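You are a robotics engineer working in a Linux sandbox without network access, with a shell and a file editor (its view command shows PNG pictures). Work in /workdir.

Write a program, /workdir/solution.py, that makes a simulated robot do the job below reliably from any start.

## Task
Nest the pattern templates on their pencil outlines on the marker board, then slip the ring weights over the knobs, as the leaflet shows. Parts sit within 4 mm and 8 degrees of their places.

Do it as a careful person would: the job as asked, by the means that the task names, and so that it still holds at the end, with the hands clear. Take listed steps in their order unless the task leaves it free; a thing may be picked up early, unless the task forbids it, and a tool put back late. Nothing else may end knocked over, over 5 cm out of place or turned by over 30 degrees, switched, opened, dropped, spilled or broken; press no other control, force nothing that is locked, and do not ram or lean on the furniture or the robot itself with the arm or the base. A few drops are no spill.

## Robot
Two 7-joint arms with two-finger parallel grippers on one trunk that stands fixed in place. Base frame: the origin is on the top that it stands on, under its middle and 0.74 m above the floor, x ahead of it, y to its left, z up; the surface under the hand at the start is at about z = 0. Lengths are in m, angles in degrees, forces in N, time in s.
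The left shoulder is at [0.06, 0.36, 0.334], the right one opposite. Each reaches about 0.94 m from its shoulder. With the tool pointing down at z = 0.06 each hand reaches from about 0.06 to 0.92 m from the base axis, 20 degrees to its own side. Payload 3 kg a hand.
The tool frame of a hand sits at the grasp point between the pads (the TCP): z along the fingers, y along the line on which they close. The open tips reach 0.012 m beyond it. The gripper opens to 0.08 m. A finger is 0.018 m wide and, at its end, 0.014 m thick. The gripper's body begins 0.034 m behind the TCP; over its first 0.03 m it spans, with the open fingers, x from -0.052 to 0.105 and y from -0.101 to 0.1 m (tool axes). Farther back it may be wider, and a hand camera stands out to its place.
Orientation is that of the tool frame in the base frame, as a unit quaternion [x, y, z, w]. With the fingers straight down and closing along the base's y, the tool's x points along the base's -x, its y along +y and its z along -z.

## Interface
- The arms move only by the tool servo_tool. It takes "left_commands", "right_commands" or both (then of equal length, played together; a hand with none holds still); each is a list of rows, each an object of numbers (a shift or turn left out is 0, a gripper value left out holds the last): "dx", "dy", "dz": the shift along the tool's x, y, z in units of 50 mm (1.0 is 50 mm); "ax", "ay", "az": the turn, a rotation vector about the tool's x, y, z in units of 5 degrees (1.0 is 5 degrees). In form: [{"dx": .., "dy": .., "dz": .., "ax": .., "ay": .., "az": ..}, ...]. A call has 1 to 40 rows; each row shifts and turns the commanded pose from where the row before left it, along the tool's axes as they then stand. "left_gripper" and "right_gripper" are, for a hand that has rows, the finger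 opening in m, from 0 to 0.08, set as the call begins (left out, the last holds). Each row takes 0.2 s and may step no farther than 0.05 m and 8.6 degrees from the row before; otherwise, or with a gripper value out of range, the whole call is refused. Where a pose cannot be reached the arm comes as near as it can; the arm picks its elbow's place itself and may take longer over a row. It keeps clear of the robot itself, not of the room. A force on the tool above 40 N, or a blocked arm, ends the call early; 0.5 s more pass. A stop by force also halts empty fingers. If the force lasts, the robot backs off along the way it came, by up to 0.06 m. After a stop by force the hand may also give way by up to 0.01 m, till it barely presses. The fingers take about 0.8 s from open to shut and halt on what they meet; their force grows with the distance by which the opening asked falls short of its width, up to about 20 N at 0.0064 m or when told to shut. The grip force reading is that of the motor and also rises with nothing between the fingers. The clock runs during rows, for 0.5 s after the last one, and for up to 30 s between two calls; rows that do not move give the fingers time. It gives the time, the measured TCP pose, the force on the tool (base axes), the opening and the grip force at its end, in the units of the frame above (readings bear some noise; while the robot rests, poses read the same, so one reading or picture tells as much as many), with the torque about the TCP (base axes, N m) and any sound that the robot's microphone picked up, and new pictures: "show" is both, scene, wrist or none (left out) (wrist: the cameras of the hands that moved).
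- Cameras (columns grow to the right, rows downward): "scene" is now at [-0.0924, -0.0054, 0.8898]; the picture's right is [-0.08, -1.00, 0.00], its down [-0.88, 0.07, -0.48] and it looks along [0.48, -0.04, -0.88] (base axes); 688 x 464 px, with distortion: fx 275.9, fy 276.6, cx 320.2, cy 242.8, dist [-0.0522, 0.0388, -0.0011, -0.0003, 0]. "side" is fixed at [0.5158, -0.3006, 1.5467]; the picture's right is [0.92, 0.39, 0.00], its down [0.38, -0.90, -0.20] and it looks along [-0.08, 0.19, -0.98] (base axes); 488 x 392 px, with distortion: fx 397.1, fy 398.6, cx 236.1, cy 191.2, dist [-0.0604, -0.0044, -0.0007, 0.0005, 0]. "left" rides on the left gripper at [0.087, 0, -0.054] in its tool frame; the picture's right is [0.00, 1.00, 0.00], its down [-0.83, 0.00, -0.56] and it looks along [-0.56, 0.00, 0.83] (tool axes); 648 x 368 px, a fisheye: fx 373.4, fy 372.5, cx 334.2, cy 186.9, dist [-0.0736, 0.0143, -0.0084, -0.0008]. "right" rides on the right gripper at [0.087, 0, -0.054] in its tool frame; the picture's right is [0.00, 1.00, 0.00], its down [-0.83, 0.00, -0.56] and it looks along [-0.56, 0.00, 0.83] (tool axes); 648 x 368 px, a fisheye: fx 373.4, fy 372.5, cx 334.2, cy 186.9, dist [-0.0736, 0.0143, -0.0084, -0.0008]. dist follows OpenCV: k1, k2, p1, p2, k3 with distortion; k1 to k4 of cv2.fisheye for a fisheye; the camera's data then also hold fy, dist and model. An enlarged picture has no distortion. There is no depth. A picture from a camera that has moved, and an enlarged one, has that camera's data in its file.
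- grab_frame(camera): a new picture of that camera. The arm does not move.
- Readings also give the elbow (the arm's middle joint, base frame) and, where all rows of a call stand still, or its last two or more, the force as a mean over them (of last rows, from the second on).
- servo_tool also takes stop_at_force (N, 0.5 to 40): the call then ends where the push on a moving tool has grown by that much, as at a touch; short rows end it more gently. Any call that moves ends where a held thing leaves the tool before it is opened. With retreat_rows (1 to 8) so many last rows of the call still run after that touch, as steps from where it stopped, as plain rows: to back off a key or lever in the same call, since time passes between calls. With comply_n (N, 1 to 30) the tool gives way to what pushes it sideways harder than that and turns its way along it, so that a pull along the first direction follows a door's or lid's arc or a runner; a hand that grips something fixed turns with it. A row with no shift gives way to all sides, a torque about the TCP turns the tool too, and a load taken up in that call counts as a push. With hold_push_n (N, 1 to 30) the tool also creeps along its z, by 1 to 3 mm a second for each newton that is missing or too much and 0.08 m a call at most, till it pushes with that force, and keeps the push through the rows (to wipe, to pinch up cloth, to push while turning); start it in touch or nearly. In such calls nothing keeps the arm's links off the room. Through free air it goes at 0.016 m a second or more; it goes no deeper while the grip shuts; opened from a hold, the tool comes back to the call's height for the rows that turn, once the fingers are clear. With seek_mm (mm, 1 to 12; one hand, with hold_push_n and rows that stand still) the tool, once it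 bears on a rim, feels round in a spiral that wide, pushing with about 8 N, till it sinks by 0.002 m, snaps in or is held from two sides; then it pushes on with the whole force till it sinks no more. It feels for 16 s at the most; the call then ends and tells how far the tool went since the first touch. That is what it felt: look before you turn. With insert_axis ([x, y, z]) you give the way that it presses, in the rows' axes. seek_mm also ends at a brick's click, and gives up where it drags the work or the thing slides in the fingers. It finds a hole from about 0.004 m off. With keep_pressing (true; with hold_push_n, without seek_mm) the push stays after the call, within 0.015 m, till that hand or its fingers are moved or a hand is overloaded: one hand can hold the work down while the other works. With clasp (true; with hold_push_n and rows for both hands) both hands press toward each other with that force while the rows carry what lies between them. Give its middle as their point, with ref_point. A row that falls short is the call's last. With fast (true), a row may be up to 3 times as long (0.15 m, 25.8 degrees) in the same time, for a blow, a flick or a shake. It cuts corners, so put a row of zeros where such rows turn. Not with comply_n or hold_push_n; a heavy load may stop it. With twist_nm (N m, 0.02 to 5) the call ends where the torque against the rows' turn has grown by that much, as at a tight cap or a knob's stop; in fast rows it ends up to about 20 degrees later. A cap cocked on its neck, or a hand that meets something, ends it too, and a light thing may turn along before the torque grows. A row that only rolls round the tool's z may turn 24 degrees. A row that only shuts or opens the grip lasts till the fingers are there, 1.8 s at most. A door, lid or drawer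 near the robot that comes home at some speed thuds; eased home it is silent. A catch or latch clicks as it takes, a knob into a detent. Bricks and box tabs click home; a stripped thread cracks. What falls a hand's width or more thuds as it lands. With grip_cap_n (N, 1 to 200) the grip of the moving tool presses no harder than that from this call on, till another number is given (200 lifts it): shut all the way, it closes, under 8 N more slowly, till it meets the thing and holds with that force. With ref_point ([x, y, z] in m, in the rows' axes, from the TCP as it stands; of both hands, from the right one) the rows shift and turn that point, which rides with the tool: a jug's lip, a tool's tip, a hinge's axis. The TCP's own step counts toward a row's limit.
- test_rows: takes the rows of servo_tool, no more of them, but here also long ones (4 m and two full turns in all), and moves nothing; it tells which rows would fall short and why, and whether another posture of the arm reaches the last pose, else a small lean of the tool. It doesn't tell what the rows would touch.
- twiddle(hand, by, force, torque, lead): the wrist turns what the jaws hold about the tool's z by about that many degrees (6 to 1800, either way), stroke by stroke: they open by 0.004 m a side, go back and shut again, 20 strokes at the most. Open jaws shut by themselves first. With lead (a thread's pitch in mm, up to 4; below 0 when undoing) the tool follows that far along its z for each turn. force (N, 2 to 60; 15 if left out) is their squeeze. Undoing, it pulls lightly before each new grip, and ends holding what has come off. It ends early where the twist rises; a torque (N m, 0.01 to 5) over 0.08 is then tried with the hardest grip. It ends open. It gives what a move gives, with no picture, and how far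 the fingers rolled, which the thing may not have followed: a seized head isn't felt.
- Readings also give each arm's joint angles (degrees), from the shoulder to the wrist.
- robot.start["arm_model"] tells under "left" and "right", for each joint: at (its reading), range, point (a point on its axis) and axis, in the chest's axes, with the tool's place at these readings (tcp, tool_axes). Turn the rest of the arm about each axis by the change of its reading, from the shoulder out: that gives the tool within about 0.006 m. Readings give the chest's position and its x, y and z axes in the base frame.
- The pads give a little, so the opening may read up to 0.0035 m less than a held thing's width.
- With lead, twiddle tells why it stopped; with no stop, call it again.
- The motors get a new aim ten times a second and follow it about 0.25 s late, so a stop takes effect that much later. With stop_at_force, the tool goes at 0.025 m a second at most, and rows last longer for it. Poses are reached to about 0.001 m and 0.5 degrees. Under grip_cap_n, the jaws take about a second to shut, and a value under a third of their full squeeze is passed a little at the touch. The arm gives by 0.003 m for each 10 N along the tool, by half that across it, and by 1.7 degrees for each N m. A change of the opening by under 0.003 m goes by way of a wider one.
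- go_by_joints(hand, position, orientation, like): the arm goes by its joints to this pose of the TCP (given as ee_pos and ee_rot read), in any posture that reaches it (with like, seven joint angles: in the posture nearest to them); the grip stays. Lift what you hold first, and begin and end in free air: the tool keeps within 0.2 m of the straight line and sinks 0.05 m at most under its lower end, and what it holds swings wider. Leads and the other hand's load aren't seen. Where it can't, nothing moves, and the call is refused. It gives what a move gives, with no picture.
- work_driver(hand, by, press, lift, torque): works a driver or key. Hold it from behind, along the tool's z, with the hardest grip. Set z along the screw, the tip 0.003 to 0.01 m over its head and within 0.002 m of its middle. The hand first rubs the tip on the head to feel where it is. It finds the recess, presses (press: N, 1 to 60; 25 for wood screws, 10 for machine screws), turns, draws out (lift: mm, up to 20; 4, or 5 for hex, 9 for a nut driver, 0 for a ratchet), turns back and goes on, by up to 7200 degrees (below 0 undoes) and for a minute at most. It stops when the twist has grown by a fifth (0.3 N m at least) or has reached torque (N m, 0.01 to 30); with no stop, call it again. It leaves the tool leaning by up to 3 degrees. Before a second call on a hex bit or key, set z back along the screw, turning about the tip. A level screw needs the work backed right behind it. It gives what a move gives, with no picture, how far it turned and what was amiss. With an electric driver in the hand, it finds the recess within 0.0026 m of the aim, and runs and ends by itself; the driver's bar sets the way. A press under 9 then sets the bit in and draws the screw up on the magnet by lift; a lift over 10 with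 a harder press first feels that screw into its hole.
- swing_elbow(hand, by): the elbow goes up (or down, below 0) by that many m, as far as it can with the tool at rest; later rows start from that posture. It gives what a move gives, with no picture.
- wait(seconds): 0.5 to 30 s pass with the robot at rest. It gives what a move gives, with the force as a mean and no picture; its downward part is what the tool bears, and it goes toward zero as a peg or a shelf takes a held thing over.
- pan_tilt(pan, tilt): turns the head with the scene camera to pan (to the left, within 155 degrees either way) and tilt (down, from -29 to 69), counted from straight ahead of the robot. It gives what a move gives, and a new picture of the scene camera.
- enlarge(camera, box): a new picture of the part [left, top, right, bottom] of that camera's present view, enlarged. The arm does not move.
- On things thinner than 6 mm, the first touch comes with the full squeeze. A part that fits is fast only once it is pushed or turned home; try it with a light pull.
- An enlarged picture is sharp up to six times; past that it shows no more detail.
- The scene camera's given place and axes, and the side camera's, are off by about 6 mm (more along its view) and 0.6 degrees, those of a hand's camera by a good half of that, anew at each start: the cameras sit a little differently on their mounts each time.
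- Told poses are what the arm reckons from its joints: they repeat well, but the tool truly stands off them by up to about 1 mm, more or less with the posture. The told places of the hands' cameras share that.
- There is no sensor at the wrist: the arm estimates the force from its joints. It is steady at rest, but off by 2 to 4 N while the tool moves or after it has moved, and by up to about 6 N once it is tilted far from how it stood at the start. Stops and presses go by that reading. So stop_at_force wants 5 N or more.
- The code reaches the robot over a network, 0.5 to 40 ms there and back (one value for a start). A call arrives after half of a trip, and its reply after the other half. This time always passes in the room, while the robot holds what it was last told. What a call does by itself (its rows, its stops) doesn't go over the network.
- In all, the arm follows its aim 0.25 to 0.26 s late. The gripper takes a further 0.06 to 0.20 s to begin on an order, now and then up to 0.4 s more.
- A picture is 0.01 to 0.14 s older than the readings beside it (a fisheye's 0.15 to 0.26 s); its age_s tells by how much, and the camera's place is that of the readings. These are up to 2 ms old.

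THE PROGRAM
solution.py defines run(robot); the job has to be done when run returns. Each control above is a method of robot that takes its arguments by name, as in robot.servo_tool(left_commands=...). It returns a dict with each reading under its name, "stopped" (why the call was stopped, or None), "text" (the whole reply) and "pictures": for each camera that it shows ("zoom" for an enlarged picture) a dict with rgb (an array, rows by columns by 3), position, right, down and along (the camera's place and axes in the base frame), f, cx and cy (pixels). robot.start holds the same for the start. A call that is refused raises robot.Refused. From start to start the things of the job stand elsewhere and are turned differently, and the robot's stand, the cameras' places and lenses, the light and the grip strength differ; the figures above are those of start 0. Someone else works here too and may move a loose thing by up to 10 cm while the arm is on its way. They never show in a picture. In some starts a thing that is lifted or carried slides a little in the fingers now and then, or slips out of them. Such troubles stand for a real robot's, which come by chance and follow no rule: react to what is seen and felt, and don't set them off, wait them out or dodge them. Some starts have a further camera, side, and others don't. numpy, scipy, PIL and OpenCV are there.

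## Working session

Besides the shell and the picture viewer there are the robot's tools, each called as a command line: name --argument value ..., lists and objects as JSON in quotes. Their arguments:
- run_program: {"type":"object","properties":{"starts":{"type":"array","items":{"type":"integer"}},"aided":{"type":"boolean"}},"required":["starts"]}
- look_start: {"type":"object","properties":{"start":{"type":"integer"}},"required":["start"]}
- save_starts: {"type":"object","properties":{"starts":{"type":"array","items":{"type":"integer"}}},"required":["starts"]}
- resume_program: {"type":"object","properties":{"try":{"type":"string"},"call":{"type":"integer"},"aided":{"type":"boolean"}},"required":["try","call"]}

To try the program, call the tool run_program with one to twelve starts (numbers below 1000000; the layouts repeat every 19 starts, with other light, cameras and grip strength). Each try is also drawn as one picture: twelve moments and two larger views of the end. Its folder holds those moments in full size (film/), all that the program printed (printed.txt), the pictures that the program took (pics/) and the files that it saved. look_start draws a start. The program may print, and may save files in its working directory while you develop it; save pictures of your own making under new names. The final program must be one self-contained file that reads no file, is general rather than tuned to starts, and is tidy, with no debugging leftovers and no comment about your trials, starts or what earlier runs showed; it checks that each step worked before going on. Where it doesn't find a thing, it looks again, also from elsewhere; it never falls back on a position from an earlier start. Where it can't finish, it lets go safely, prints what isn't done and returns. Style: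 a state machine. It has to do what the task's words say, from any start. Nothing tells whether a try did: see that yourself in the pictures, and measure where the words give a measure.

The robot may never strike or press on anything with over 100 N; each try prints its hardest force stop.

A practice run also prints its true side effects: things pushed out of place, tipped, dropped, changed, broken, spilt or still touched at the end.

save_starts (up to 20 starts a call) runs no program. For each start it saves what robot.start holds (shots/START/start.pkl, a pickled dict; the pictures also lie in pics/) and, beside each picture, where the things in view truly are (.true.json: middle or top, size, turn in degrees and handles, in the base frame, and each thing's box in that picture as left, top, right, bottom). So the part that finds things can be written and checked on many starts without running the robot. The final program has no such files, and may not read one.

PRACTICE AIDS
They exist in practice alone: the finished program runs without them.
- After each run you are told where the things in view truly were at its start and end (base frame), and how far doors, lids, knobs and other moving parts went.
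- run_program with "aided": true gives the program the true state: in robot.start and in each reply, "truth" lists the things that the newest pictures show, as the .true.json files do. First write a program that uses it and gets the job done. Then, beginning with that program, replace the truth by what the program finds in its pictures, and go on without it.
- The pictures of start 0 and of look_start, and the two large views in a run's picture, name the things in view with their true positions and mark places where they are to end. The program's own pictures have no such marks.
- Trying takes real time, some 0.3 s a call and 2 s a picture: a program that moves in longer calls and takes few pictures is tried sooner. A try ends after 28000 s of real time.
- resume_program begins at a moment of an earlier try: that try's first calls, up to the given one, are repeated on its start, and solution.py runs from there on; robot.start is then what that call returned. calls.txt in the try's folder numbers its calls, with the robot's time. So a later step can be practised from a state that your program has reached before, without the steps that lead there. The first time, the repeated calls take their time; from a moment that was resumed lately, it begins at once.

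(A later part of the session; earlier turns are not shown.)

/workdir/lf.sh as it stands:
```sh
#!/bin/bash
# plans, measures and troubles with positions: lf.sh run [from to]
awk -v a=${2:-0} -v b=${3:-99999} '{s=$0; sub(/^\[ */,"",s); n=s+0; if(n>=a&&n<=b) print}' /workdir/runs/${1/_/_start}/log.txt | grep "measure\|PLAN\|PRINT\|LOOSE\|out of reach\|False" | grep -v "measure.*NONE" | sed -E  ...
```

run_program --starts '[33,34,35,36,37,38,39,40,41,42,43,44]'

```text
start 33: the program ran to its end; ended at 675 s after 417 calls; force stops 0; side effects: none; picture: runs/023_start33/film.png
truly, at the start (base frame, m): marker board middle [0.365, -0.093, 0.007], turned -89.0 degrees; pocket flap template middle [0.275, 0.322, 0.021], turned -90.0 degrees; pocket flap template middle [0.275, 0.168, 0.021], turned 90.0 degrees; diamond gusset template middle [0.408, -0.542, 0.021], turned -175.0 degrees; vent gusset template middle [0.139, -0.453, 0.015], turned 91.0 degrees; vent gusset template middle [0.166, -0.3, 0.015], turned 23.0 degrees; pocket flap template middle [0.362, 0.322, 0.021], turned 90.0 degrees; pocket flap template middle [0.156, 0.221, 0.015], turned 88.0 degrees; cuff template middle [0.368, -0.372, 0.021], turned -90.0 degrees; zip guard template middle [0.613, -0.404, 0.015], turned 30.0 degrees; placket template middle [0.457, -0.368, 0.021], turned -90.0 degrees; sleeve tab template middle [0.315, -0.642, 0.015], turned 171.0 degrees; ring weight middle [0.597, 0.205, 0.007], turned 127.0 degrees; ring weight middle [0.441, 0.189, 0.013], turned -1.0 degrees; ring weight middle [0.371, 0.472, 0.007], turned 81.0 degrees; ring weight middle [0.149, 0.055, 0.007], turned 157.0 degrees
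truly, at the end (base frame, m): marker board middle [0.365, -0.093, 0.007], turned -89.0 degrees; pocket flap template middle [0.343, -0.025, 0.024], turned -89.0 degrees; pocket flap template middle [0.282, -0.027, 0.024], turned 91.0 degrees; diamond gusset template middle [0.313, -0.095, 0.024], turned -89.0 degrees; vent gusset template middle [0.312, 0.028, 0.024], turned 91.0 degrees; vent gusset template middle [0.316, -0.216, 0.024], turned -89.0 degrees; pocket flap template middle [0.284, -0.163, 0.024], turned 91.0 degrees; pocket flap template middle [0.345, -0.162, 0.024], turned -89.0 degrees; cuff template middle [0.405, -0.047, 0.024], turned -89.0 degrees; zip guard template middle [0.407, -0.183, 0.024], turned -89.0 degrees; placket template middle [0.456, -0.041, 0.024], turned -89.0 degrees; sleeve tab template middle [0.459, -0.169, 0.024], turned -89.0 degrees; ring weight middle [0.284, -0.164, 0.02], turned 59.0 degrees; ring weight middle [0.281, -0.026, 0.02], turned -30.0 degrees; ring weight middle [0.405, -0.047, 0.02], turned 112.0 degrees; ring weight middle [0.342, -0.025, 0.02], turned 118.0 degrees
All parts are in place.

start 34: the program ran to its end; ended at 735 s after 464 calls; force stops 0; side effects: none; picture: runs/023_start34/film.png
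truly, at the start (base frame, m): marker board middle [0.37, -0.087, 0.007], turned -89.0 degrees; pocket flap template middle [0.274, 0.352, 0.021], turned -98.0 degrees; pocket flap template middle [0.254, 0.199, 0.021], turned 82.0 degrees; diamond gusset template middle [0.203, -0.569, 0.015], turned -123.0 degrees; vent gusset template middle [0.269, -0.372, 0.021], turned -123.0 degrees; vent gusset template middle [0.174, -0.452, 0.015], turned -140.0 degrees; pocket flap template middle [0.36, 0.34, 0.021], turned 82.0 degrees; pocket flap template middle [0.34, 0.188, 0.021], turned -98.0 degrees; cuff template middle [0.146, -0.161, 0.015], turned 90.0 degrees; zip guard template middle [0.389, -0.53, 0.021], turned 96.0 degrees; placket template middle [0.403, -0.323, 0.021], turned 8.0 degrees; sleeve tab template middle [0.5, -0.645, 0.015], turned -16.0 degrees; ring weight middle [0.439, 0.322, 0.013], turned 93.0 degrees; ring weight middle [0.653, 0.266, 0.007], turned 92.0 degrees; ring weight middle [0.444, 0.154, 0.013], turned 49.0 degrees; ring weight middle [0.552, 0.18, 0.007], turned -92.0 degrees
truly, at the end (base frame, m): marker board middle [0.37, -0.087, 0.007], turned -89.0 degrees; pocket flap template middle [0.35, -0.156, 0.024], turned -89.0 degrees; pocket flap template middle [0.348, -0.019, 0.024], turned -89.0 degrees; diamond gusset template middle [0.318, -0.088, 0.024], turned -90.0 degrees; vent gusset template middle [0.316, 0.034, 0.024], turned 90.0 degrees; vent gusset template middle [0.32, -0.21, 0.024], turned -90.0 degrees; pocket flap template middle [0.288, -0.156, 0.024], turned 91.0 degrees; pocket flap template middle [0.287, -0.019, 0.024], turned 90.0 degrees; cuff template middle [0.41, -0.041, 0.024],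 turned -89.0 degrees; zip guard template middle [0.411, -0.178, 0.024], turned -90.0 degrees; placket template middle [0.461, -0.036, 0.024], turned -90.0 degrees; sleeve tab template middle [0.463, -0.164, 0.024], turned -89.0 degrees; ring weight middle [0.286, -0.019, 0.02], turned 54.0 degrees; ring weight middle [0.288, -0.156, 0.02], turned 33.0 degrees; ring weight middle [0.41, -0.04, 0.02], turned 30.0 degrees; ring weight middle [0.348, -0.019, 0.02], turned -176.0 degrees
APPROACH: the vent gusset is not where it was
All parts are in place.

start 35: the program ran to its end; ended at 705 s after 453 calls; force stops 0; side effects: none; picture: runs/023_start35/film.png
truly, at the start (base frame, m): marker board middle [0.283, -0.004, 0.007], turned 176.0 degrees; pocket flap template middle [0.275, 0.422, 0.021], turned -90.0 degrees; pocket flap template middle [0.275, 0.268, 0.021], turned 90.0 degrees; diamond gusset template middle [0.156, -0.246, 0.015], turned 143.0 degrees; vent gusset template middle [0.297, -0.19, 0.021], turned 83.0 degrees; vent gusset template middle [0.625, -0.434, 0.015], turned -58.0 degrees; pocket flap template middle [0.362, 0.422, 0.021], turned 90.0 degrees; pocket flap template middle [0.362, 0.268, 0.021], turned -90.0 degrees; cuff template middle [0.368, -0.272, 0.021], turned -90.0 degrees; zip guard template middle [0.276, -0.535, 0.015], turned -30.0 degrees; placket template middle [0.457, -0.268, 0.021], turned -90.0 degrees; sleeve tab template middle [0.423, -0.515, 0.015], turned 179.0 degrees; ring weight middle [0.571, 0.289, 0.007], turned 2.0 degrees; ring weight middle [0.585, 0.541, 0.007], turned -169.0 degrees; ring weight middle [0.649, 0.44, 0.007], turned -171.0 degrees; ring weight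 middle [0.435, 0.321, 0.013], turned -108.0 degrees
truly, at the end (base frame, m): marker board middle [0.283, -0.004, 0.007], turned 176.0 degrees; pocket flap template middle [0.216, 0.022, 0.024], turned 176.0 degrees; pocket flap template middle [0.353, 0.012, 0.024], turned 176.0 degrees; diamond gusset template middle [0.287, 0.048, 0.024], turned 176.0 degrees; vent gusset template middle [0.164, 0.057, 0.024], turned 176.0 degrees; vent gusset template middle [0.408, 0.039, 0.024], turned -4.0 degrees; pocket flap template middle [0.22, 0.084, 0.024], turned -4.0 degrees; pocket flap template middle [0.356, 0.073, 0.024], turned -4.0 degrees; cuff template middle [0.325, -0.048, 0.024], turned 176.0 degrees; zip guard template middle [0.189, -0.037, 0.024], turned 176.0 degrees; placket template middle [0.326, -0.1, 0.024], turned 176.0 degrees; sleeve tab template middle [0.199, -0.09, 0.024], turned 176.0 degrees; ring weight middle [0.22, 0.083, 0.02], turned -112.0 degrees; ring weight middle [0.215, 0.023, 0.02], turned 178.0 degrees; ring weight middle [0.353, 0.012, 0.02], turned 125.0 degrees; ring weight middle [0.356, 0.073, 0.02], turned -141.0 degrees
APPROACH: the vent gusset is not where it was
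All parts are in place.

start 36: the program ran to its end; ended at 689 s after 437 calls; force stops 0; side effects: none; picture: runs/023_start36/film.png
truly, at the start (base frame, m): marker board middle [0.305, -0.09, 0.007], turned -90.0 degrees; pocket flap template middle [0.225, 0.322, 0.021], turned -90.0 degrees; pocket flap template middle [0.225, 0.168, 0.021], turned 90.0 degrees; diamond gusset template middle [0.383, -0.329, 0.021], turned 92.0 degrees; vent gusset template middle [0.104, -0.241, 0.015], turned -143.0 degrees; vent gusset template middle [0.276, -0.348, 0.021], turned -87.0 degrees; pocket flap template middle [0.312, 0.322, 0.021], turned 90.0 degrees; pocket flap template middle [0.389, 0.464, 0.015], turned 177.0 degrees; cuff template middle [0.4, -0.64, 0.015], turned -4.0 degrees; zip guard template middle [0.318, -0.533, 0.021], turned -90.0 degrees; placket template middle [0.358, -0.415, 0.021], turned -174.0 degrees; sleeve tab template middle [0.531, -0.495, 0.015], turned -121.0 degrees; ring weight middle [0.618, 0.187, 0.007], turned -40.0 degrees; ring weight middle [0.592, 0.27, 0.007], turned 106.0 degrees; ring weight middle [0.519, 0.47, 0.007], turned -21.0 degrees; ring weight middle [0.411, 0.212, 0.013], turned -58.0 degrees
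truly, at the end (base frame, m): marker board middle [0.305, -0.09, 0.007], turned -90.0 degrees; pocket flap template middle [0.284, -0.022, 0.024], turned -90.0 degrees; pocket flap template middle [0.222, -0.021, 0.024], turned 91.0 degrees; diamond gusset template middle [0.253, -0.09, 0.024], turned 1.0 degrees; vent gusset template middle [0.253, -0.212, 0.024], turned -90.0 degrees; vent gusset template middle [0.253, 0.032, 0.024], turned 90.0 degrees; pocket flap template middle [0.223, -0.159, 0.024], turned 90.0 degrees; pocket flap template middle [0.283, -0.159, 0.024], turned -90.0 degrees; cuff template middle [0.345, -0.044, 0.024], turned -90.0 degrees; zip guard template middle [0.345, -0.181, 0.024], turned -90.0 degrees; placket template middle [0.397, -0.038, 0.024], turned -90.0 degrees; sleeve tab template middle [0.396, -0.167, 0.024], turned -90.0 degrees; ring weight middle [0.345, -0.044, 0.02], turned -150.0 degrees; ring weight middle [0.223, -0.159, 0.02], turned 46.0 degrees; ring weight middle [0.285, -0.023, 0.02], turned -112.0 degrees; ring weight middle [0.222, -0.021, 0.02], turned -108.0 degrees
All parts are in place.

start 37: the program ran to its end; ended at 676 s after 434 calls; force stops 0; side effects: none; picture: runs/023_start37/film.png
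truly, at the start (base frame, m): marker board middle [0.311, 0.11, 0.007], turned 176.0 degrees; pocket flap template middle [0.306, 0.505, 0.021], turned -174.0 degrees; pocket flap template middle [0.275, 0.368, 0.021], turned 90.0 degrees; diamond gusset template middle [0.528, -0.2, 0.015], turned 93.0 degrees; vent gusset template middle [0.094, -0.103, 0.015], turned -168.0 degrees; vent gusset template middle [0.506, -0.416, 0.015], turned 124.0 degrees; pocket flap template middle [0.623, 0.452, 0.015], turned 87.0 degrees; pocket flap template middle [0.409, 0.325, 0.021], turned 3.0 degrees; cuff template middle [0.368, -0.172, 0.021], turned -90.0 degrees; zip guard template middle [0.284, -0.333, 0.021], turned -106.0 degrees; placket template middle [0.457, -0.168, 0.021], turned -90.0 degrees; sleeve tab template middle [0.137, -0.234, 0.015], turned 101.0 degrees; ring weight middle [0.462, 0.478, 0.013], turned -99.0 degrees; ring weight middle [0.551, 0.653, 0.007], turned 116.0 degrees; ring weight middle [0.385, 0.662, 0.007], turned 114.0 degrees; ring weight middle [0.536, 0.374, 0.007], turned -52.0 degrees
truly, at the end (base frame, m): marker board middle [0.311, 0.11, 0.007], turned 176.0 degrees; pocket flap template middle [0.245, 0.137, 0.024], turned 176.0 degrees; pocket flap template middle [0.25, 0.198, 0.024], turned -5.0 degrees; diamond gusset template middle [0.316, 0.162, 0.024], turned 176.0 degrees; vent gusset template middle [0.193, 0.171, 0.024], turned 176.0 degrees; vent gusset template middle [0.437, 0.153, 0.024], turned -4.0 degrees; pocket flap template middle [0.381, 0.126, 0.024], turned 176.0 degrees; pocket flap template middle [0.386, 0.187, 0.024], turned -4.0 degrees; cuff template middle [0.354, 0.067, 0.024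], turned 176.0 degrees; zip guard template middle [0.218, 0.077, 0.024], turned 176.0 degrees; placket template middle [0.355, 0.015, 0.024], turned 176.0 degrees; sleeve tab template middle [0.227, 0.025, 0.024], turned 176.0 degrees; ring weight middle [0.387, 0.188, 0.02], turned -154.0 degrees; ring weight middle [0.245, 0.138, 0.02], turned 81.0 degrees; ring weight middle [0.355, 0.067, 0.02], turned 50.0 degrees; ring weight middle [0.381, 0.125, 0.02], turned -126.0 degrees
All parts are in place.

start 38: the program ran to its end; ended at 1189 s after 765 calls; force stops 0; side effects: none; picture: runs/023_start38/film.png
truly, at the start (base frame, m): marker board middle [0.334, 0.011, 0.007], turned 165.0 degrees; pocket flap template middle [0.634, 0.416, 0.015], turned 94.0 degrees; pocket flap template middle [0.275, 0.268, 0.021], turned 90.0 degrees; diamond gusset template middle [0.271, -0.285, 0.021], turned -4.0 degrees; vent gusset template middle [0.177, -0.43, 0.015], turned 125.0 degrees; vent gusset template middle [0.276, -0.423, 0.021], turned 57.0 degrees; pocket flap template middle [0.362, 0.422, 0.021], turned 90.0 degrees; pocket flap template middle [0.362, 0.268, 0.021], turned -90.0 degrees; cuff template middle [0.368, -0.272, 0.021], turned -90.0 degrees; zip guard template middle [0.587, -0.449, 0.015], turned 87.0 degrees; placket template middle [0.457, -0.268, 0.021], turned -90.0 degrees; sleeve tab template middle [0.4, -0.544, 0.015], turned -161.0 degrees; ring weight middle [0.453, 0.459, 0.013], turned -90.0 degrees; ring weight middle [0.267, 0.449, 0.013], turned -86.0 degrees; ring weight middle [0.464, 0.56, 0.007], turned -76.0 degrees; ring weight middle [0.452, 0.371, 0.013], turned 1.0 degrees
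truly, at the end (base frame, m): marker board middle [0.334, 0.011, 0.007], turned 165.0 degrees; pocket flap template middle [0.421, 0.073, 0.024], turned -15.0 degrees; pocket flap template middle [0.273, 0.049, 0.024], turned 165.0 degrees; diamond gusset template middle [0.347, 0.061, 0.024], turned 165.0 degrees; vent gusset template middle [0.229, 0.092, 0.024], turned 165.0 degrees; vent gusset template middle [0.466, 0.03, 0.024], turned -14.0 degrees; pocket flap template middle [0.405, 0.015, 0.024], turned 165.0 degrees; pocket flap template middle [0.289, 0.108, 0.024], turned -14.0 degrees; cuff template middle [0.368, -0.039, 0.024], turned 165.0 degrees; zip guard template middle [0.236, -0.005, 0.024], turned 165.0 degrees; placket template middle [0.36, -0.091, 0.024], turned 165.0 degrees; sleeve tab template middle [0.236, -0.058, 0.024], turned 165.0 degrees; ring weight middle [0.289, 0.108, 0.02], turned -115.0 degrees; ring weight middle [0.273, 0.05, 0.02], turned 179.0 degrees; ring weight middle [0.406, 0.015, 0.02], turned -150.0 degrees; ring weight middle [0.422, 0.073, 0.02], turned -64.0 degrees
GRASP: the fingers do not get round the placket
GRASP: the fingers do not get round the placket
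GRASP: the fingers do not get round the placket
GRASP: the fingers do not get round the placket
GRASP: the fingers do not get round the placket
GRASP: the fingers do not get round the placket
GRASP: the fingers do not get round the placket
GRASP: the fingers do not get round the placket
GRASP: the fingers do not get round the placket
GRASP: the placket is not in the fingers
All parts are in place.

start 39: the program ran to its end; ended at 732 s after 477 calls; force stops 0; side effects: none; picture: runs/023_start39/film.png
truly, at the start (base frame, m): marker board middle [0.355, -0.09, 0.007], turned -90.0 degrees; pocket flap template middle [0.275, 0.322, 0.021], turned -90.0 degrees; pocket flap template middle [0.194, 0.155, 0.015], turned 89.0 degrees; diamond gusset template middle [0.167, -0.208, 0.015], turned 10.0 degrees; vent gusset template middle [0.135, -0.605, 0.015], turned -70.0 degrees; vent gusset template middle [0.555, -0.496, 0.015], turned 27.0 degrees; pocket flap template middle [0.393, 0.357, 0.021], turned -175.0 degrees; pocket flap template middle [0.362, 0.168, 0.021], turned -90.0 degrees; cuff template middle [0.368, -0.372, 0.021], turned -90.0 degrees; zip guard template middle [0.358, -0.522, 0.021], turned -169.0 degrees; placket template middle [0.457, -0.368, 0.021], turned -90.0 degrees; sleeve tab template middle [0.457, -0.522, 0.021], turned -90.0 degrees; ring weight middle [0.435, 0.207, 0.013], turned -159.0 degrees; ring weight middle [0.521, 0.212, 0.007], turned 158.0 degrees; ring weight middle [0.641, 0.276, 0.007], turned -58.0 degrees; ring weight middle [0.287, 0.211, 0.013], turned -117.0 degrees
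truly, at the end (base frame, m): marker board middle [0.355, -0.09, 0.007], turned -90.0 degrees; pocket flap template middle [0.334, -0.158, 0.024], turned -90.0 degrees; pocket flap template middle [0.333, -0.022, 0.024], turned -90.0 degrees; diamond gusset template middle [0.303, -0.09, 0.024], turned 0.0 degrees; vent gusset template middle [0.303, -0.212, 0.024], turned -90.0 degrees; vent gusset template middle [0.304, 0.033, 0.024], turned 91.0 degrees; pocket flap template middle [0.273, -0.022, 0.024], turned 90.0 degrees; pocket flap template middle [0.273, -0.158, 0.024], turned 90.0 degrees; cuff template middle [0.395, -0.044, 0.024], turned -90.0 degrees; zip guard template middle [0.395, -0.181, 0.024], turned -90.0 degrees; placket template middle [0.448, -0.039, 0.024], turned -90.0 degrees; sleeve tab template middle [0.447, -0.167, 0.024], turned -90.0 degrees; ring weight middle [0.273, -0.022, 0.02], turned -179.0 degrees; ring weight middle [0.333, -0.022, 0.02], turned 128.0 degrees; ring weight middle [0.272, -0.159, 0.02], turned -125.0 degrees; ring weight middle [0.334, -0.159, 0.02], turned 53.0 degrees
APPROACH: the vent gusset is not where it was
GRASP: the ring weight is not in the fingers
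All parts are in place.

start 40: the program ran to its end; ended at 847 s after 545 calls; force stops 0; side effects: none; picture: runs/023_start40/film.png
truly, at the start (base frame, m): marker board middle [0.305, 0.06, 0.007], turned -90.0 degrees; pocket flap template middle [0.225, 0.472, 0.021], turned -90.0 degrees; pocket flap template middle [0.225, 0.318, 0.021], turned 90.0 degrees; diamond gusset template middle [0.116, -0.097, 0.015], turned -32.0 degrees; vent gusset template middle [0.513, -0.365, 0.015], turned 174.0 degrees; vent gusset template middle [0.212, -0.203, 0.021], turned 9.0 degrees; pocket flap template middle [0.312, 0.472, 0.021], turned 90.0 degrees; pocket flap template middle [0.335, 0.315, 0.021], turned 90.0 degrees; cuff template middle [0.318, -0.222, 0.021], turned -90.0 degrees; zip guard template middle [0.512, -0.207, 0.015], turned 178.0 degrees; placket template middle [0.407, -0.218, 0.021], turned -90.0 degrees; sleeve tab template middle [0.407, -0.372, 0.021], turned -90.0 degrees; ring weight middle [0.472, 0.425, 0.007], turned -115.0 degrees; ring weight middle [0.515, 0.348, 0.007], turned -33.0 degrees; ring weight middle [0.592, 0.457, 0.007], turned -166.0 degrees; ring weight middle [0.404, 0.352, 0.013], turned -92.0 degrees
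truly, at the end (base frame, m): marker board middle [0.305, 0.06, 0.007], turned -90.0 degrees; pocket flap template middle [0.285, 0.129, 0.024], turned -90.0 degrees; pocket flap template middle [0.284, -0.008, 0.024], turned -90.0 degrees; diamond gusset template middle [0.253, 0.06, 0.024], turned -90.0 degrees; vent gusset template middle [0.253, 0.182, 0.024], turned 90.0 degrees; vent gusset template middle [0.254, -0.062, 0.024], turned -90.0 degrees; pocket flap template middle [0.223, -0.009, 0.024], turned 90.0 degrees; pocket flap template middle [0.222, 0.129, 0.024], turned 90.0 degrees; cuff template middle [0.346, 0.106, 0.024], turned -90.0 degrees; zip guard template middle [0.345, -0.031, 0.024], turned -90.0 degrees; placket template middle [0.397, 0.111, 0.024], turned -90.0 degrees; sleeve tab template middle [0.397, -0.017, 0.024], turned -90.0 degrees; ring weight middle [0.284, 0.129, 0.02], turned -155.0 degrees; ring weight middle [0.223, -0.008, 0.02], turned -123.0 degrees; ring weight middle [0.284, -0.008, 0.02], turned 164.0 degrees; ring weight middle [0.222, 0.13, 0.02], turned -146.0 degrees
SET_DOWN: the vent gusset has shifted in the fingers
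APPROACH: the zip guard is not where it was
GRASP: the left arm did not finish its move (stopped in row 7 (left hand): the held thing left the tool; the commanded pose is now the measured one)
All parts are in place.

start 41: the program ran to its end; ended at 826 s after 502 calls; force stops 0; side effects: none; picture: runs/023_start41/film.png
truly, at the start (base frame, m): marker board middle [0.343, -0.092, 0.007], turned -91.0 degrees; pocket flap template middle [0.275, 0.322, 0.021], turned -90.0 degrees; pocket flap template middle [0.275, 0.168, 0.021], turned 90.0 degrees; diamond gusset template middle [0.263, -0.395, 0.021], turned 50.0 degrees; vent gusset template middle [0.424, -0.561, 0.021], turned -67.0 degrees; vent gusset template middle [0.323, -0.519, 0.021], turned -155.0 degrees; pocket flap template middle [0.362, 0.322, 0.021], turned 90.0 degrees; pocket flap template middle [0.362, 0.168, 0.021], turned -90.0 degrees; cuff template middle [0.368, -0.372, 0.021], turned -90.0 degrees; zip guard template middle [0.313, -0.646, 0.015], turned -169.0 degrees; placket template middle [0.457, -0.368, 0.021], turned -90.0 degrees; sleeve tab template middle [0.654, -0.442, 0.015], turned 122.0 degrees; ring weight middle [0.415, 0.471, 0.007], turned 131.0 degrees; ring weight middle [0.111, 0.216, 0.007], turned -18.0 degrees; ring weight middle [0.438, 0.15, 0.013], turned 124.0 degrees; ring weight middle [0.557, 0.177, 0.007], turned -152.0 degrees
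truly, at the end (base frame, m): marker board middle [0.343, -0.092, 0.007], turned -91.0 degrees; pocket flap template middle [0.321, -0.16, 0.024], turned -91.0 degrees; pocket flap template middle [0.262, -0.022, 0.024], turned 89.0 degrees; diamond gusset template middle [0.291, -0.091, 0.024], turned 90.0 degrees; vent gusset template middle [0.292, 0.031, 0.024], turned 89.0 degrees; vent gusset template middle [0.29, -0.213, 0.024], turned -90.0 degrees; pocket flap template middle [0.26, -0.159, 0.024], turned 89.0 degrees; pocket flap template middle [0.322, -0.023, 0.024], turned -90.0 degrees; cuff template middle [0.383, -0.046, 0.024], turned -90.0 degrees; zip guard template middle [0.382, -0.183, 0.024], turned -90.0 degrees; placket template middle [0.436, -0.041, 0.024], turned -90.0 degrees; sleeve tab template middle [0.435, -0.169, 0.024], turned -90.0 degrees; ring weight middle [0.322, -0.024, 0.02], turned 40.0 degrees; ring weight middle [0.321, -0.16, 0.02], turned 54.0 degrees; ring weight middle [0.262, -0.022, 0.02], turned 114.0 degrees; ring weight middle [0.26, -0.159, 0.02], turned -162.0 degrees
APPROACH: the pocket flap is not where it was
CARRY: the right arm did not finish its move (stopped (right hand): the held thing left the tool; the commanded pose is now the measured one)
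All parts are in place.

start 42: the program ran to its end; ended at 662 s after 418 calls; force stops 0; side effects: none; picture: runs/023_start42/film.png
truly, at the start (base frame, m): marker board middle [0.331, -0.077, 0.007], turned 3.0 degrees; pocket flap template middle [0.593, 0.251, 0.015], turned -95.0 degrees; pocket flap template middle [0.275, 0.168, 0.021], turned 90.0 degrees; diamond gusset template middle [0.266, -0.554, 0.021], turned -12.0 degrees; vent gusset template middle [0.1, -0.47, 0.015], turned 30.0 degrees; vent gusset template middle [0.568, -0.438, 0.015], turned 88.0 degrees; pocket flap template middle [0.164, 0.227, 0.015], turned -97.0 degrees; pocket flap template middle [0.362, 0.168, 0.021], turned -90.0 degrees; cuff template middle [0.368, -0.372, 0.021], turned -90.0 degrees; zip guard template middle [0.368, -0.533, 0.021], turned -90.0 degrees; placket template middle [0.457, -0.368, 0.021], turned -90.0 degrees; sleeve tab template middle [0.457, -0.522, 0.021], turned -90.0 degrees; ring weight middle [0.453, 0.114, 0.013], turned -33.0 degrees; ring weight middle [0.585, 0.433, 0.007], turned 171.0 degrees; ring weight middle [0.298, 0.281, 0.013], turned 75.0 degrees; ring weight middle [0.445, 0.276, 0.013], turned 27.0 degrees
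truly, at the end (base frame, m): marker board middle [0.331, -0.077, 0.007], turned 3.0 degrees; pocket flap template middle [0.266, -0.163, 0.024], turned -177.0 degrees; pocket flap template middle [0.263, -0.102, 0.024], turned 2.0 degrees; diamond gusset template middle [0.333, -0.13, 0.024], turned 93.0 degrees; vent gusset template middle [0.455, -0.123, 0.024], turned 3.0 degrees; vent gusset template middle [0.211, -0.134, 0.024], turned -177.0 degrees; pocket flap template middle [0.4, -0.096, 0.024], turned 3.0 degrees; pocket flap template middle [0.402, -0.156, 0.024], turned -177.0 degrees; cuff template middle [0.283, -0.039, 0.024], turned 3.0 degrees; zip guard template middle [0.419, -0.033, 0.024], turned 3.0 degrees; placket template middle [0.275, 0.013, 0.024], turned 3.0 degrees; sleeve tab template middle [0.403, 0.018, 0.024], turned 3.0 degrees; ring weight middle [0.283, -0.038, 0.02], turned -80.0 degrees; ring weight middle [0.263, -0.102, 0.02], turned 124.0 degrees; ring weight middle [0.401, -0.096, 0.02], turned -82.0 degrees; ring weight middle [0.266, -0.162, 0.02], turned 0.0 degrees
All parts are in place.

start 43: the program ran to its end; ended at 824 s after 521 calls; force stops 0; side effects: none; picture: runs/023_start43/film.png
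truly, at the start (base frame, m): marker board middle [0.331, 0.159, 0.007], turned -92.0 degrees; pocket flap template middle [0.225, 0.572, 0.021], turned -90.0 degrees; pocket flap template middle [0.225, 0.418, 0.021], turned 90.0 degrees; diamond gusset template middle [0.108, -0.099, 0.015], turned 7.0 degrees; vent gusset template middle [0.572, -0.203, 0.015], turned -163.0 degrees; vent gusset template middle [0.221, -0.301, 0.021], turned -127.0 degrees; pocket flap template middle [0.312, 0.572, 0.021], turned 90.0 degrees; pocket flap template middle [0.349, 0.412, 0.021], turned -92.0 degrees; cuff template middle [0.318, -0.122, 0.021], turned -90.0 degrees; zip guard template middle [0.106, -0.229, 0.015], turned 95.0 degrees; placket template middle [0.407, -0.118, 0.021], turned -90.0 degrees; sleeve tab template middle [0.407, -0.272, 0.021], turned -90.0 degrees; ring weight middle [0.396, 0.719, 0.007], turned 160.0 degrees; ring weight middle [0.119, 0.585, 0.007], turned -13.0 degrees; ring weight middle [0.564, 0.602, 0.007], turned -167.0 degrees; ring weight middle [0.415, 0.399, 0.013], turned 89.0 degrees
truly, at the end (base frame, m): marker board middle [0.331, 0.159, 0.007], turned -92.0 degrees; pocket flap template middle [0.313, 0.228, 0.024], turned -92.0 degrees; pocket flap template middle [0.307, 0.091, 0.024], turned -92.0 degrees; diamond gusset template middle [0.279, 0.161, 0.024], turned -3.0 degrees; vent gusset template middle [0.285, 0.283, 0.024], turned 88.0 degrees; vent gusset template middle [0.273, 0.039, 0.024], turned -93.0 degrees; pocket flap template middle [0.251, 0.231, 0.024], turned 87.0 degrees; pocket flap template middle [0.246, 0.094, 0.024], turned 88.0 degrees; cuff template middle [0.373, 0.203, 0.024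], turned -93.0 degrees; zip guard template middle [0.367, 0.066, 0.024], turned -93.0 degrees; placket template middle [0.426, 0.206, 0.024], turned -92.0 degrees; sleeve tab template middle [0.419, 0.078, 0.024], turned -93.0 degrees; ring weight middle [0.307, 0.091, 0.02], turned -43.0 degrees; ring weight middle [0.313, 0.229, 0.02], turned -27.0 degrees; ring weight middle [0.246, 0.094, 0.02], turned 86.0 degrees; ring weight middle [0.251, 0.231, 0.02], turned 36.0 degrees
CARRY: the left arm did not finish its move (stopped (left hand): the held thing left the tool; the commanded pose is now the measured one)
DRAG: the right arm did not finish its move (stopped in row 13 (right hand): the force on the tool changed by as much as was asked; the commanded pose now lies on the row's line, as far along as the tool got)
All parts are in place.

start 44: the program ran to its end; ended at 735 s after 469 calls; force stops 0; side effects: none; picture: runs/023_start44/film.png
truly, at the start (base frame, m): marker board middle [0.345, 0.106, 0.007], turned -93.0 degrees; pocket flap template middle [0.275, 0.522, 0.021], turned -90.0 degrees; pocket flap template middle [0.275, 0.368, 0.021], turned 90.0 degrees; diamond gusset template middle [0.333, -0.101, 0.021], turned 8.0 degrees; vent gusset template middle [0.34, -0.312, 0.021], turned 44.0 degrees; vent gusset template middle [0.119, -0.115, 0.015], turned -75.0 degrees; pocket flap template middle [0.362, 0.522, 0.021], turned 90.0 degrees; pocket flap template middle [0.362, 0.368, 0.021], turned -90.0 degrees; cuff template middle [0.638, -0.231, 0.015], turned -102.0 degrees; zip guard template middle [0.075, -0.234, 0.015], turned 34.0 degrees; placket template middle [0.258, -0.165, 0.021], turned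 91.0 degrees; sleeve tab template middle [0.457, -0.322, 0.021], turned -90.0 degrees; ring weight middle [0.428, 0.652, 0.007], turned -123.0 degrees; ring weight middle [0.447, 0.442, 0.013], turned 156.0 degrees; ring weight middle [0.549, 0.543, 0.007], turned 145.0 degrees; ring weight middle [0.59, 0.444, 0.007], turned -89.0 degrees
truly, at the end (base frame, m): marker board middle [0.345, 0.106, 0.007], turned -93.0 degrees; pocket flap template middle [0.326, 0.176, 0.024], turned -92.0 degrees; pocket flap template middle [0.32, 0.039, 0.024], turned -93.0 degrees; diamond gusset template middle [0.293, 0.109, 0.024], turned -2.0 degrees; vent gusset template middle [0.297, 0.231, 0.024], turned 87.0 degrees; vent gusset template middle [0.288, -0.014, 0.024], turned -93.0 degrees; pocket flap template middle [0.265, 0.178, 0.024], turned 87.0 degrees; pocket flap template middle [0.26, 0.042, 0.024], turned 88.0 degrees; cuff template middle [0.387, 0.15, 0.024], turned -93.0 degrees; zip guard template middle [0.38, 0.014, 0.024], turned -93.0 degrees; placket template middle [0.439, 0.153, 0.024], turned -93.0 degrees; sleeve tab template middle [0.433, 0.025, 0.024], turned -92.0 degrees; ring weight middle [0.387, 0.15, 0.02], turned -108.0 degrees; ring weight middle [0.26, 0.042, 0.02], turned 94.0 degrees; ring weight middle [0.326, 0.176, 0.02], turned 93.0 degrees; ring weight middle [0.32, 0.038, 0.02], turned -152.0 degrees
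APPROACH: the pocket flap is not where it was
SET_DOWN: the ring weight has shifted in the fingers
All parts are in place.
```

```bash
cd /workdir && ls && ./lf.sh 023_38 | head -150
```

```text
build.sh
core.py
ctx.sh
dev.py
ed.py
grid.py
keep
lf.sh
lg.sh
lq.sh
mont.py
pics
runs
shots
solution.py
src
start0
t1.py
t10.py
t11.py
t12.py
t2.py
t3.py
t4.py
t5.py
t6.py
t7.py
t8.py
t9.py
tall.py
tblob.py
tboard.py
tcmd.py
thard.py
tmeas.py
tmeas2.py
tp.sh
tplan.py
tref.py
tres.py
tring.py
truth.py
tseek.py
tslide.py
tw.py
tway.py
tway2.py
vc.py
vl.py
vz.py
48 measure v48 pocket flap [1.0, 0.4] face 1.0 c 1.0 at [363.3 422.5 6.] [-0. -0. 89.8]
50 measure v50 pocket flap [1.0, 0.4] face 1.0 c 1.0 at [362.9 268.6 6.] [0. -0. -90.1]
52 measure v52 pocket flap [1.0, 0.4] face 1.0 c 1.0 at [275.9 268.9 6.] [0. 0. 89.8]
54 measure v54 pocket flap [1.0, 0.4] face 1.0 c 1.0 at [635.5 415.5 0.] [-0. -0. 93.3]
56 measure v56 ring weight [0.9] face 1.0 c 0.9 at [454.5 459.2 6.] [-0. 0. 0.]
58 measure v58 ring weight [0.9] face 1.0 c 0.9 at [268.3 449.7 6.] [-0. -0. 0.]
60 measure v60 ring weight [0.9] face 1.0 c 0.9 at [453.2 371.1 6.] [0. 0. 0.]
62 measure v62 ring weight [0.9] face 1.0 c 0.9 at [465.7 560.1 -0.] [-0. 0. 0.]
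66 measure v66 cuff [1.0, 0.8] face 1.0 c 1.0 at [367.8 -271.7 6.] [0. 0. -90.1]
68 measure v68 sleeve tab [0.94, 0.7] face 0.9 c 0.9 at [397.9 -544.2 -0.] [-0. 0. -161.6]
70 measure v70 zip guard [1.0, 0.2] face 1.0 c 1.0 at [586.0 -449.2 -0.] [0. -0. 86.9]
72 measure v72 placket [1.0, 0.7] face 1.0 c 1.0 at [456.8 -268.0 6.] [0. -0. -90.2]
78 measure v78 diamond gusset [1.0] face 1.0 c 1.0 at [270.9 -284.1 6.] [-0. 0. 86.3]
80 measure v80 vent gusset [0.93, 0.0] face 1.0 c 0.9 at [278.5 -418.0 6.] [0. 0. 57.1]
82 measure v82 vent gusset [0.92, 0.0] face 1.0 c 0.9 at [173.8 -424.9 0.] [0. -0. 124.8]
84 measure v84 ring weight [0.8] face 1.0 c 0.8 at [178.5 -254.1 -0.] [-0. -0. 0.]
84 LOOSE 16 ['cuff', 'diam', 'plac', 'pock', 'pock', 'pock', 'pock', 'ring', 'ring', 'ring', 'ring', 'ring', 'slee', 'vent', 'vent', 'zip ']
84 PLAN pocket flap left cost 0.6 lean 0 from [635.5 415.5 0.] to [421.4 73.1] slot [-6. 29. -0. 121. -0. 30. -2.]
88 measure v88 pocket flap [1.0, 0.4] face 1.0 c 1.0 at [634.1 415.9 -0.] [-0. -0. 93.3]
103 PLAN pocket flap right cost 0.7 lean 12 from [362.9 268.6 6.] to [288.9 108.7] slot [60. 45. 3. 91. 15. 45. 82.]
110 measure v110 pocket flap [1.0, 0.4] face 1.0 c 1.0 at [362.4 267.7 6.] [-0. 0. -90.1]
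125 PLAN vent gusset right cost 4.5 lean 40 from [278.5 -418.0 6.] to [435.4 -411.8] SPARE [-6. 6. -8. 159. -0. 55. -1.]
130 measure v130 vent gusset [0.93, 0.0] face 1.0 c 0.9 at [278.8 -418.7 6.] [-0. -0. 57.]
137 PLAN vent gusset right cost 1.0 lean 12 from [435.4 -411.8 6.] to [470.1 28.5] slot [-7. 9. 0. 152. -11. 29. -17.]
141 measure v141 vent gusset [0.92, 0.0] face 1.0 c 0.9 at [435.5 -411.5 6.] [0. -0. 40.1]
155 PLAN vent gusset right cost 9.6 lean 53 from [173.8 -424.9 0.] to [462.2 -445.5] SPARE [-13. 5. -5. 168. -11. 60. -2.]
160 measure v160 vent gusset [0.96, 0.1] face 1.0 c 0.9 at [174.5 -426.1 0.] [0. 0. 124.7]
167 PLAN vent gusset right cost 0.9 lean 12 from [462.2 -445.5 6.] to [224.3 92.0] slot [-10. 13. -2. 146. -0. 33. -2.]
171 measure v171 vent gusset [0.95, 0.0] face 1.0 c 0.9 at [463.1 -445.9 6.] [-0. 0. 170.2]
185 PLAN diamond gusset left cost 2.5 lean 22 from [270.9 -284.1 6.] to [347.4 60.5] slot [50. 41. 19. 111. -30. 10. -173.]
194 measure v194 diamond gusset [1.0] face 1.0 c 1.0 at [271.0 -285.1 6.] [-0. 0. 86.3]
210 PLAN pocket flap left cost 1.6 lean 12 from [363.3 422.5 6.] to [405.6 14.1] slot [-3. 2. -8. 164. -0. 26. -2.]
214 measure v214 pocket flap [1.0, 0.4] face 1.0 c 1.0 at [362. 422.2 6.] [0. 0. 89.8]
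231 PLAN pocket flap right cost 2.0 lean 32 from [275.9 268.9 6.] to [272.9 49.3] slot [58. 46. 7. 90. 30. 58. 54.]
238 measure v238 pocket flap [1.0, 0.4] face 1.0 c 1.0 at [275.4 267.8 6.] [-0. -0. 89.7]
253 PLAN zip guard right cost 0.4 lean 12 from [586.0 -449.2 -0.] to [236.1 -4.8] slot [-11. 27. 1. 121. 0. 44. 3.]
258 measure v258 zip guard [1.0, 0.2] face 0.9 c 1.0 at [586.7 -448.9 -0.] [0. -0. 86.9]
273 PLAN cuff left cost 1.1 lean 12 from [367.8 -271.7 6.] to [368.4 -39.7] slot [59. 45. 3. 93. 14. 39. 101.]
280 measure v280 cuff [1.0, 0.8] face 1.0 c 1.0 at [368.0 -272. 6.] [-0. 0. -90.2]
295 PLAN sleeve tab right cost 2.0 lean 12 from [397.9 -544.2 -0.] to [234.5 -57.7] slot [-15. 9. -13. 154. -23. 23. -44.]
301 measure v301 sleeve tab [0.98, 0.7] face 1.0 c 0.9 at [398.6 -544.3 0.] [-0. 0. -161.5]
315 PLAN placket left cost 0.7 lean 12 from [456.8 -268.0 6.] to [360.4 -91.5] slot [56. 52. -0. 79. 16. 47. 95.]
322 measure v322 placket [0.0, 0.7] face 0.9 c 0.7 at [447.8 -293.7 6.] [-0. -0. 89.7]
322 PLAN placket right cost 0.5 lean 12 from [447.8 -293.7 6.] to [360.4 -91.5] slot [10. 11. -0. 149. -0. 32. -0.]
329 measure v329 placket [0.71, 0.6] face 0.9 c 0.7 at [447.9 -292.1 6.] [0. -0. 89.6]
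330 PRINT GRASP: the fingers do not get round the placket
349 LOOSE 6 ['plac', 'ring', 'ring', 'ring', 'ring', 'ring']
352 measure v352 placket [0.7, 0.6] face 0.9 c 0.7 at [446.8 -292.0 6.] [-0. -0. 89.7]
356 PLAN placket right cost 0.5 lean 12 from [446.8 -292.0 6.] to [359.9 -91.4] slot [10. 11. 0. 149. 0. 32. 0.]
360 measure v360 placket [0.71, 0.6] face 0.9 c 0.7 at [446.5 -292.1 6.] [0. -0. 89.6]
361 PRINT GRASP: the fingers do not get round the placket
380 LOOSE 6 ['plac', 'ring', 'ring', 'ring', 'ring', 'ring']
383 measure v383 placket [0.71, 0.6] face 0.9 c 0.7 at [446.2 -292.3 6.] [0. 0. 89.6]
387 PLAN placket right cost 0.7 lean 12 from [446.2 -292.3 6.] to [359.8 -91.2] slot [-0. 11. 9. 149. 0. 31. 9.]
391 measure v391 placket [0.74, 0.6] face 0.9 c 0.7 at [446.3 -292.2 6.] [0. -0. 89.6]
392 PRINT GRASP: the fingers do not get round the placket
411 LOOSE 6 ['plac', 'ring', 'ring', 'ring', 'ring', 'ring']
414 measure v414 placket [0.76, 0.6] face 0.9 c 0.7 at [446.1 -292.0 6.] [-0. -0. 89.7]
418 PLAN placket right cost 0.7 lean 12 from [446.1 -292.0 6.] to [359.8 -91.2] slot [18. 11. -8. 149. 11. 31. 10.]
422 measure v422 placket [0.68, 0.6] face 0.9 c 0.6 at [446.1 -291.9 6.] [0. -0. 89.6]
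423 PRINT GRASP: the fingers do not get round the placket
442 LOOSE 6 ['plac', 'ring', 'ring', 'ring', 'ring', 'ring']
445 measure v445 placket [0.69, 0.6] face 0.9 c 0.6 at [446.3 -292.1 6.] [0. -0. 89.6]
449 PLAN placket right cost 0.9 lean 0 from [446.3 -292.1 6.] to [360.1 -91.1] slot [10. 9. 0. 157. 0. 14. 10.]
453 measure v453 placket [0.68, 0.6] face 0.9 c 0.6 at [446.2 -292.1 6.] [0. -0. 89.5]
454 PRINT GRASP: the fingers do not get round the placket
473 LOOSE 6 ['plac', 'ring', 'ring', 'ring', 'ring', 'ring']
476 measure v476 placket [0.75, 0.6] face 0.9 c 0.7 at [445.9 -292.2 6.] [-0. 0. 89.6]
480 PLAN placket right cost 0.8 lean 12 from [445.9 -292.2 6.] to [359.9 -91.4] slot [10. 11. 0. 149. 0. 32. 0.]
484 measure v484 placket [0.7, 0.6] face 0.9 c 0.7 at [445.8 -292.1 6.] [0. -0. 89.6]
485 PRINT GRASP: the fingers do not get round the placket
504 LOOSE 6 ['plac', 'ring', 'ring', 'ring', 'ring', 'ring']
507 measure v507 placket [0.75, 0.6] face 0.9 c 0.7 at [445.7 -292.4 6.] [-0. -0. 89.6]
511 PLAN placket right cost 1.0 lean 12 from [445.7 -292.4 6.] to [360.1 -91.1] slot [10. 11. 0. 149. 0. 32. 0.]
515 measure v515 placket [0.72, 0.6] face 0.9 c 0.7 at [445.7 -292.4 6.] [0. -0. 89.6]
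516 PRINT GRASP: the fingers do not get round the placket
535 LOOSE 6 ['plac', 'ring', 'ring', 'ring', 'ring', 'ring']
538 measure v538 placket [0.72, 0.6] face 0.9 c 0.7 at [445.6 -292.3 6.] [-0. -0. 89.6]
542 PLAN placket right cost 0.9 lean 12 from [445.6 -292.3 6.] to [360.0 -91.0] slot [20. 11. -9. 149. -0. 31. -8.]
546 measure v546 placket [0.68, 0.6] face 0.9 c 0.6 at [445.5 -292.4 6.] [0. -0. 89.6]
547 PRINT GRASP: the fingers do not get round the placket
566 LOOSE 6 ['plac', 'ring', 'ring', 'ring', 'ring', 'ring']
569 measure v569 placket [0.75, 0.6] face 0.9 c 0.7 at [445.4 -292.5 6.] [0. -0. 89.6]
573 PLAN placket right cost 0.9 lean 12 from [445.4 -292.5 6.] to [360.0 -91.2] slot [-0. 11. 9. 149. 0. 31. 9.]
577 measure v577 placket [0.72, 0.6] face 0.9 c 0.7 at [445.2 -292.7 6.] [0. -0. 89.6]
578 PRINT GRASP: the fingers do not get round the placket
597 LOOSE 6 ['plac', 'ring', 'ring', 'ring', 'ring', 'ring']
600 measure v600 placket [0.72, 0.6] face 0.9 c 0.7 at [445.5 -292.3 6.] [-0. -0. 89.6]
604 PLAN placket right cost 1.0 lean 0 from [445.5 -292.3 6.] to [360.2 -91.2] slot [10. 9. 0. 157. 0. 14. -120.]
608 measure v608 placket [0.8, 0.7] face 0.9 c 0.8 at [445.2 -292.3 6.] [-0. -0. 89.6]
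610 PRINT GRASP: the placket is not in the fingers
628 measure v628 placket [1.0, 0.7] face 1.0 c 1.0 at [445.3 -316.4 6.] [0. 0. -90.3]
632 LOOSE 6 ['plac', 'ring', 'ring', 'ring', 'ring', 'ring']
636 PLAN placket right cost 1.4 lean 12 from [445.3 -316.4 6.] to [360.0 -91.1] slot [22. 10. -14. 152. -12. 28. -30.]
640 measure v640 placket [1.0, 0.8] face 1.0 c 1.0 at [445.0 -316.6 6.] [-0. -0. -90.4]
661 PLAN ring weight left cost 0.4 lean 12 from [453.2 371.1 6.] to [421.4 72.8] slot [-0. 12. -1. 149. -0. 31. -1.]
667 measure v667 ring weight [0.9] face 1.0 c 0.9 at [452.2 371.4 6.] [0. 0. 0.]
679 PLAN ring weight left cost 2.5 lean 22 from [454.5 459.2 6.] to [289.3 108.2] slot [1. 15. -10. 144. -23. 38. -29.]
683 measure v683 ring weight [0.9] face 1.0 c 0.9 at [453.5 459.3 6.] [0. 0. 0.]
695 PLAN ring weight left cost 2.5 lean -12 from [465.7 560.1 -0.] to [406.1 13.5] slot [4. 18. -27. 146. -12. 18. 100.]
700 measure v700 ring weight [1.0] face 1.0 c 1.0 at [463.9 559.7 -0.] [-0. -0. 0.]
713 PLAN ring weight left cost 3.5 lean 32 from [268.3 449.7 6.] to [273.3 50.6] slot [5. 2. -27. 165. -0. 45. -2.]
718 measure v718 ring weight [0.9] face 1.0 c 0.9 at [267.0 449.1 6.] [-0. 0. 0.]
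730 PLAN ring weight right cost 5.4 lean 47 from [178.5 -254.1 -0.] to [416.4 -371.9] SPARE [34. 5. 7. 166. 0. 56. 1.]
736 measure v736 ring weight [1.0] face 1.0 c 1.0 at [179.0 -255.3 0.] [-0. -0. 0.]
743 PLAN ring weight right cost 0.4 lean 12 from [416.4 -371.9 6.] to [368.5 -39.3] slot [1. 8. -2. 156. -0. 28. -2.]
747 measure v747 ring weight [1.0] face 1.0 c 1.0 at [416.9 -372.5 6.] [-0. 0. -40.]
765 PRINT All parts are in place.
```

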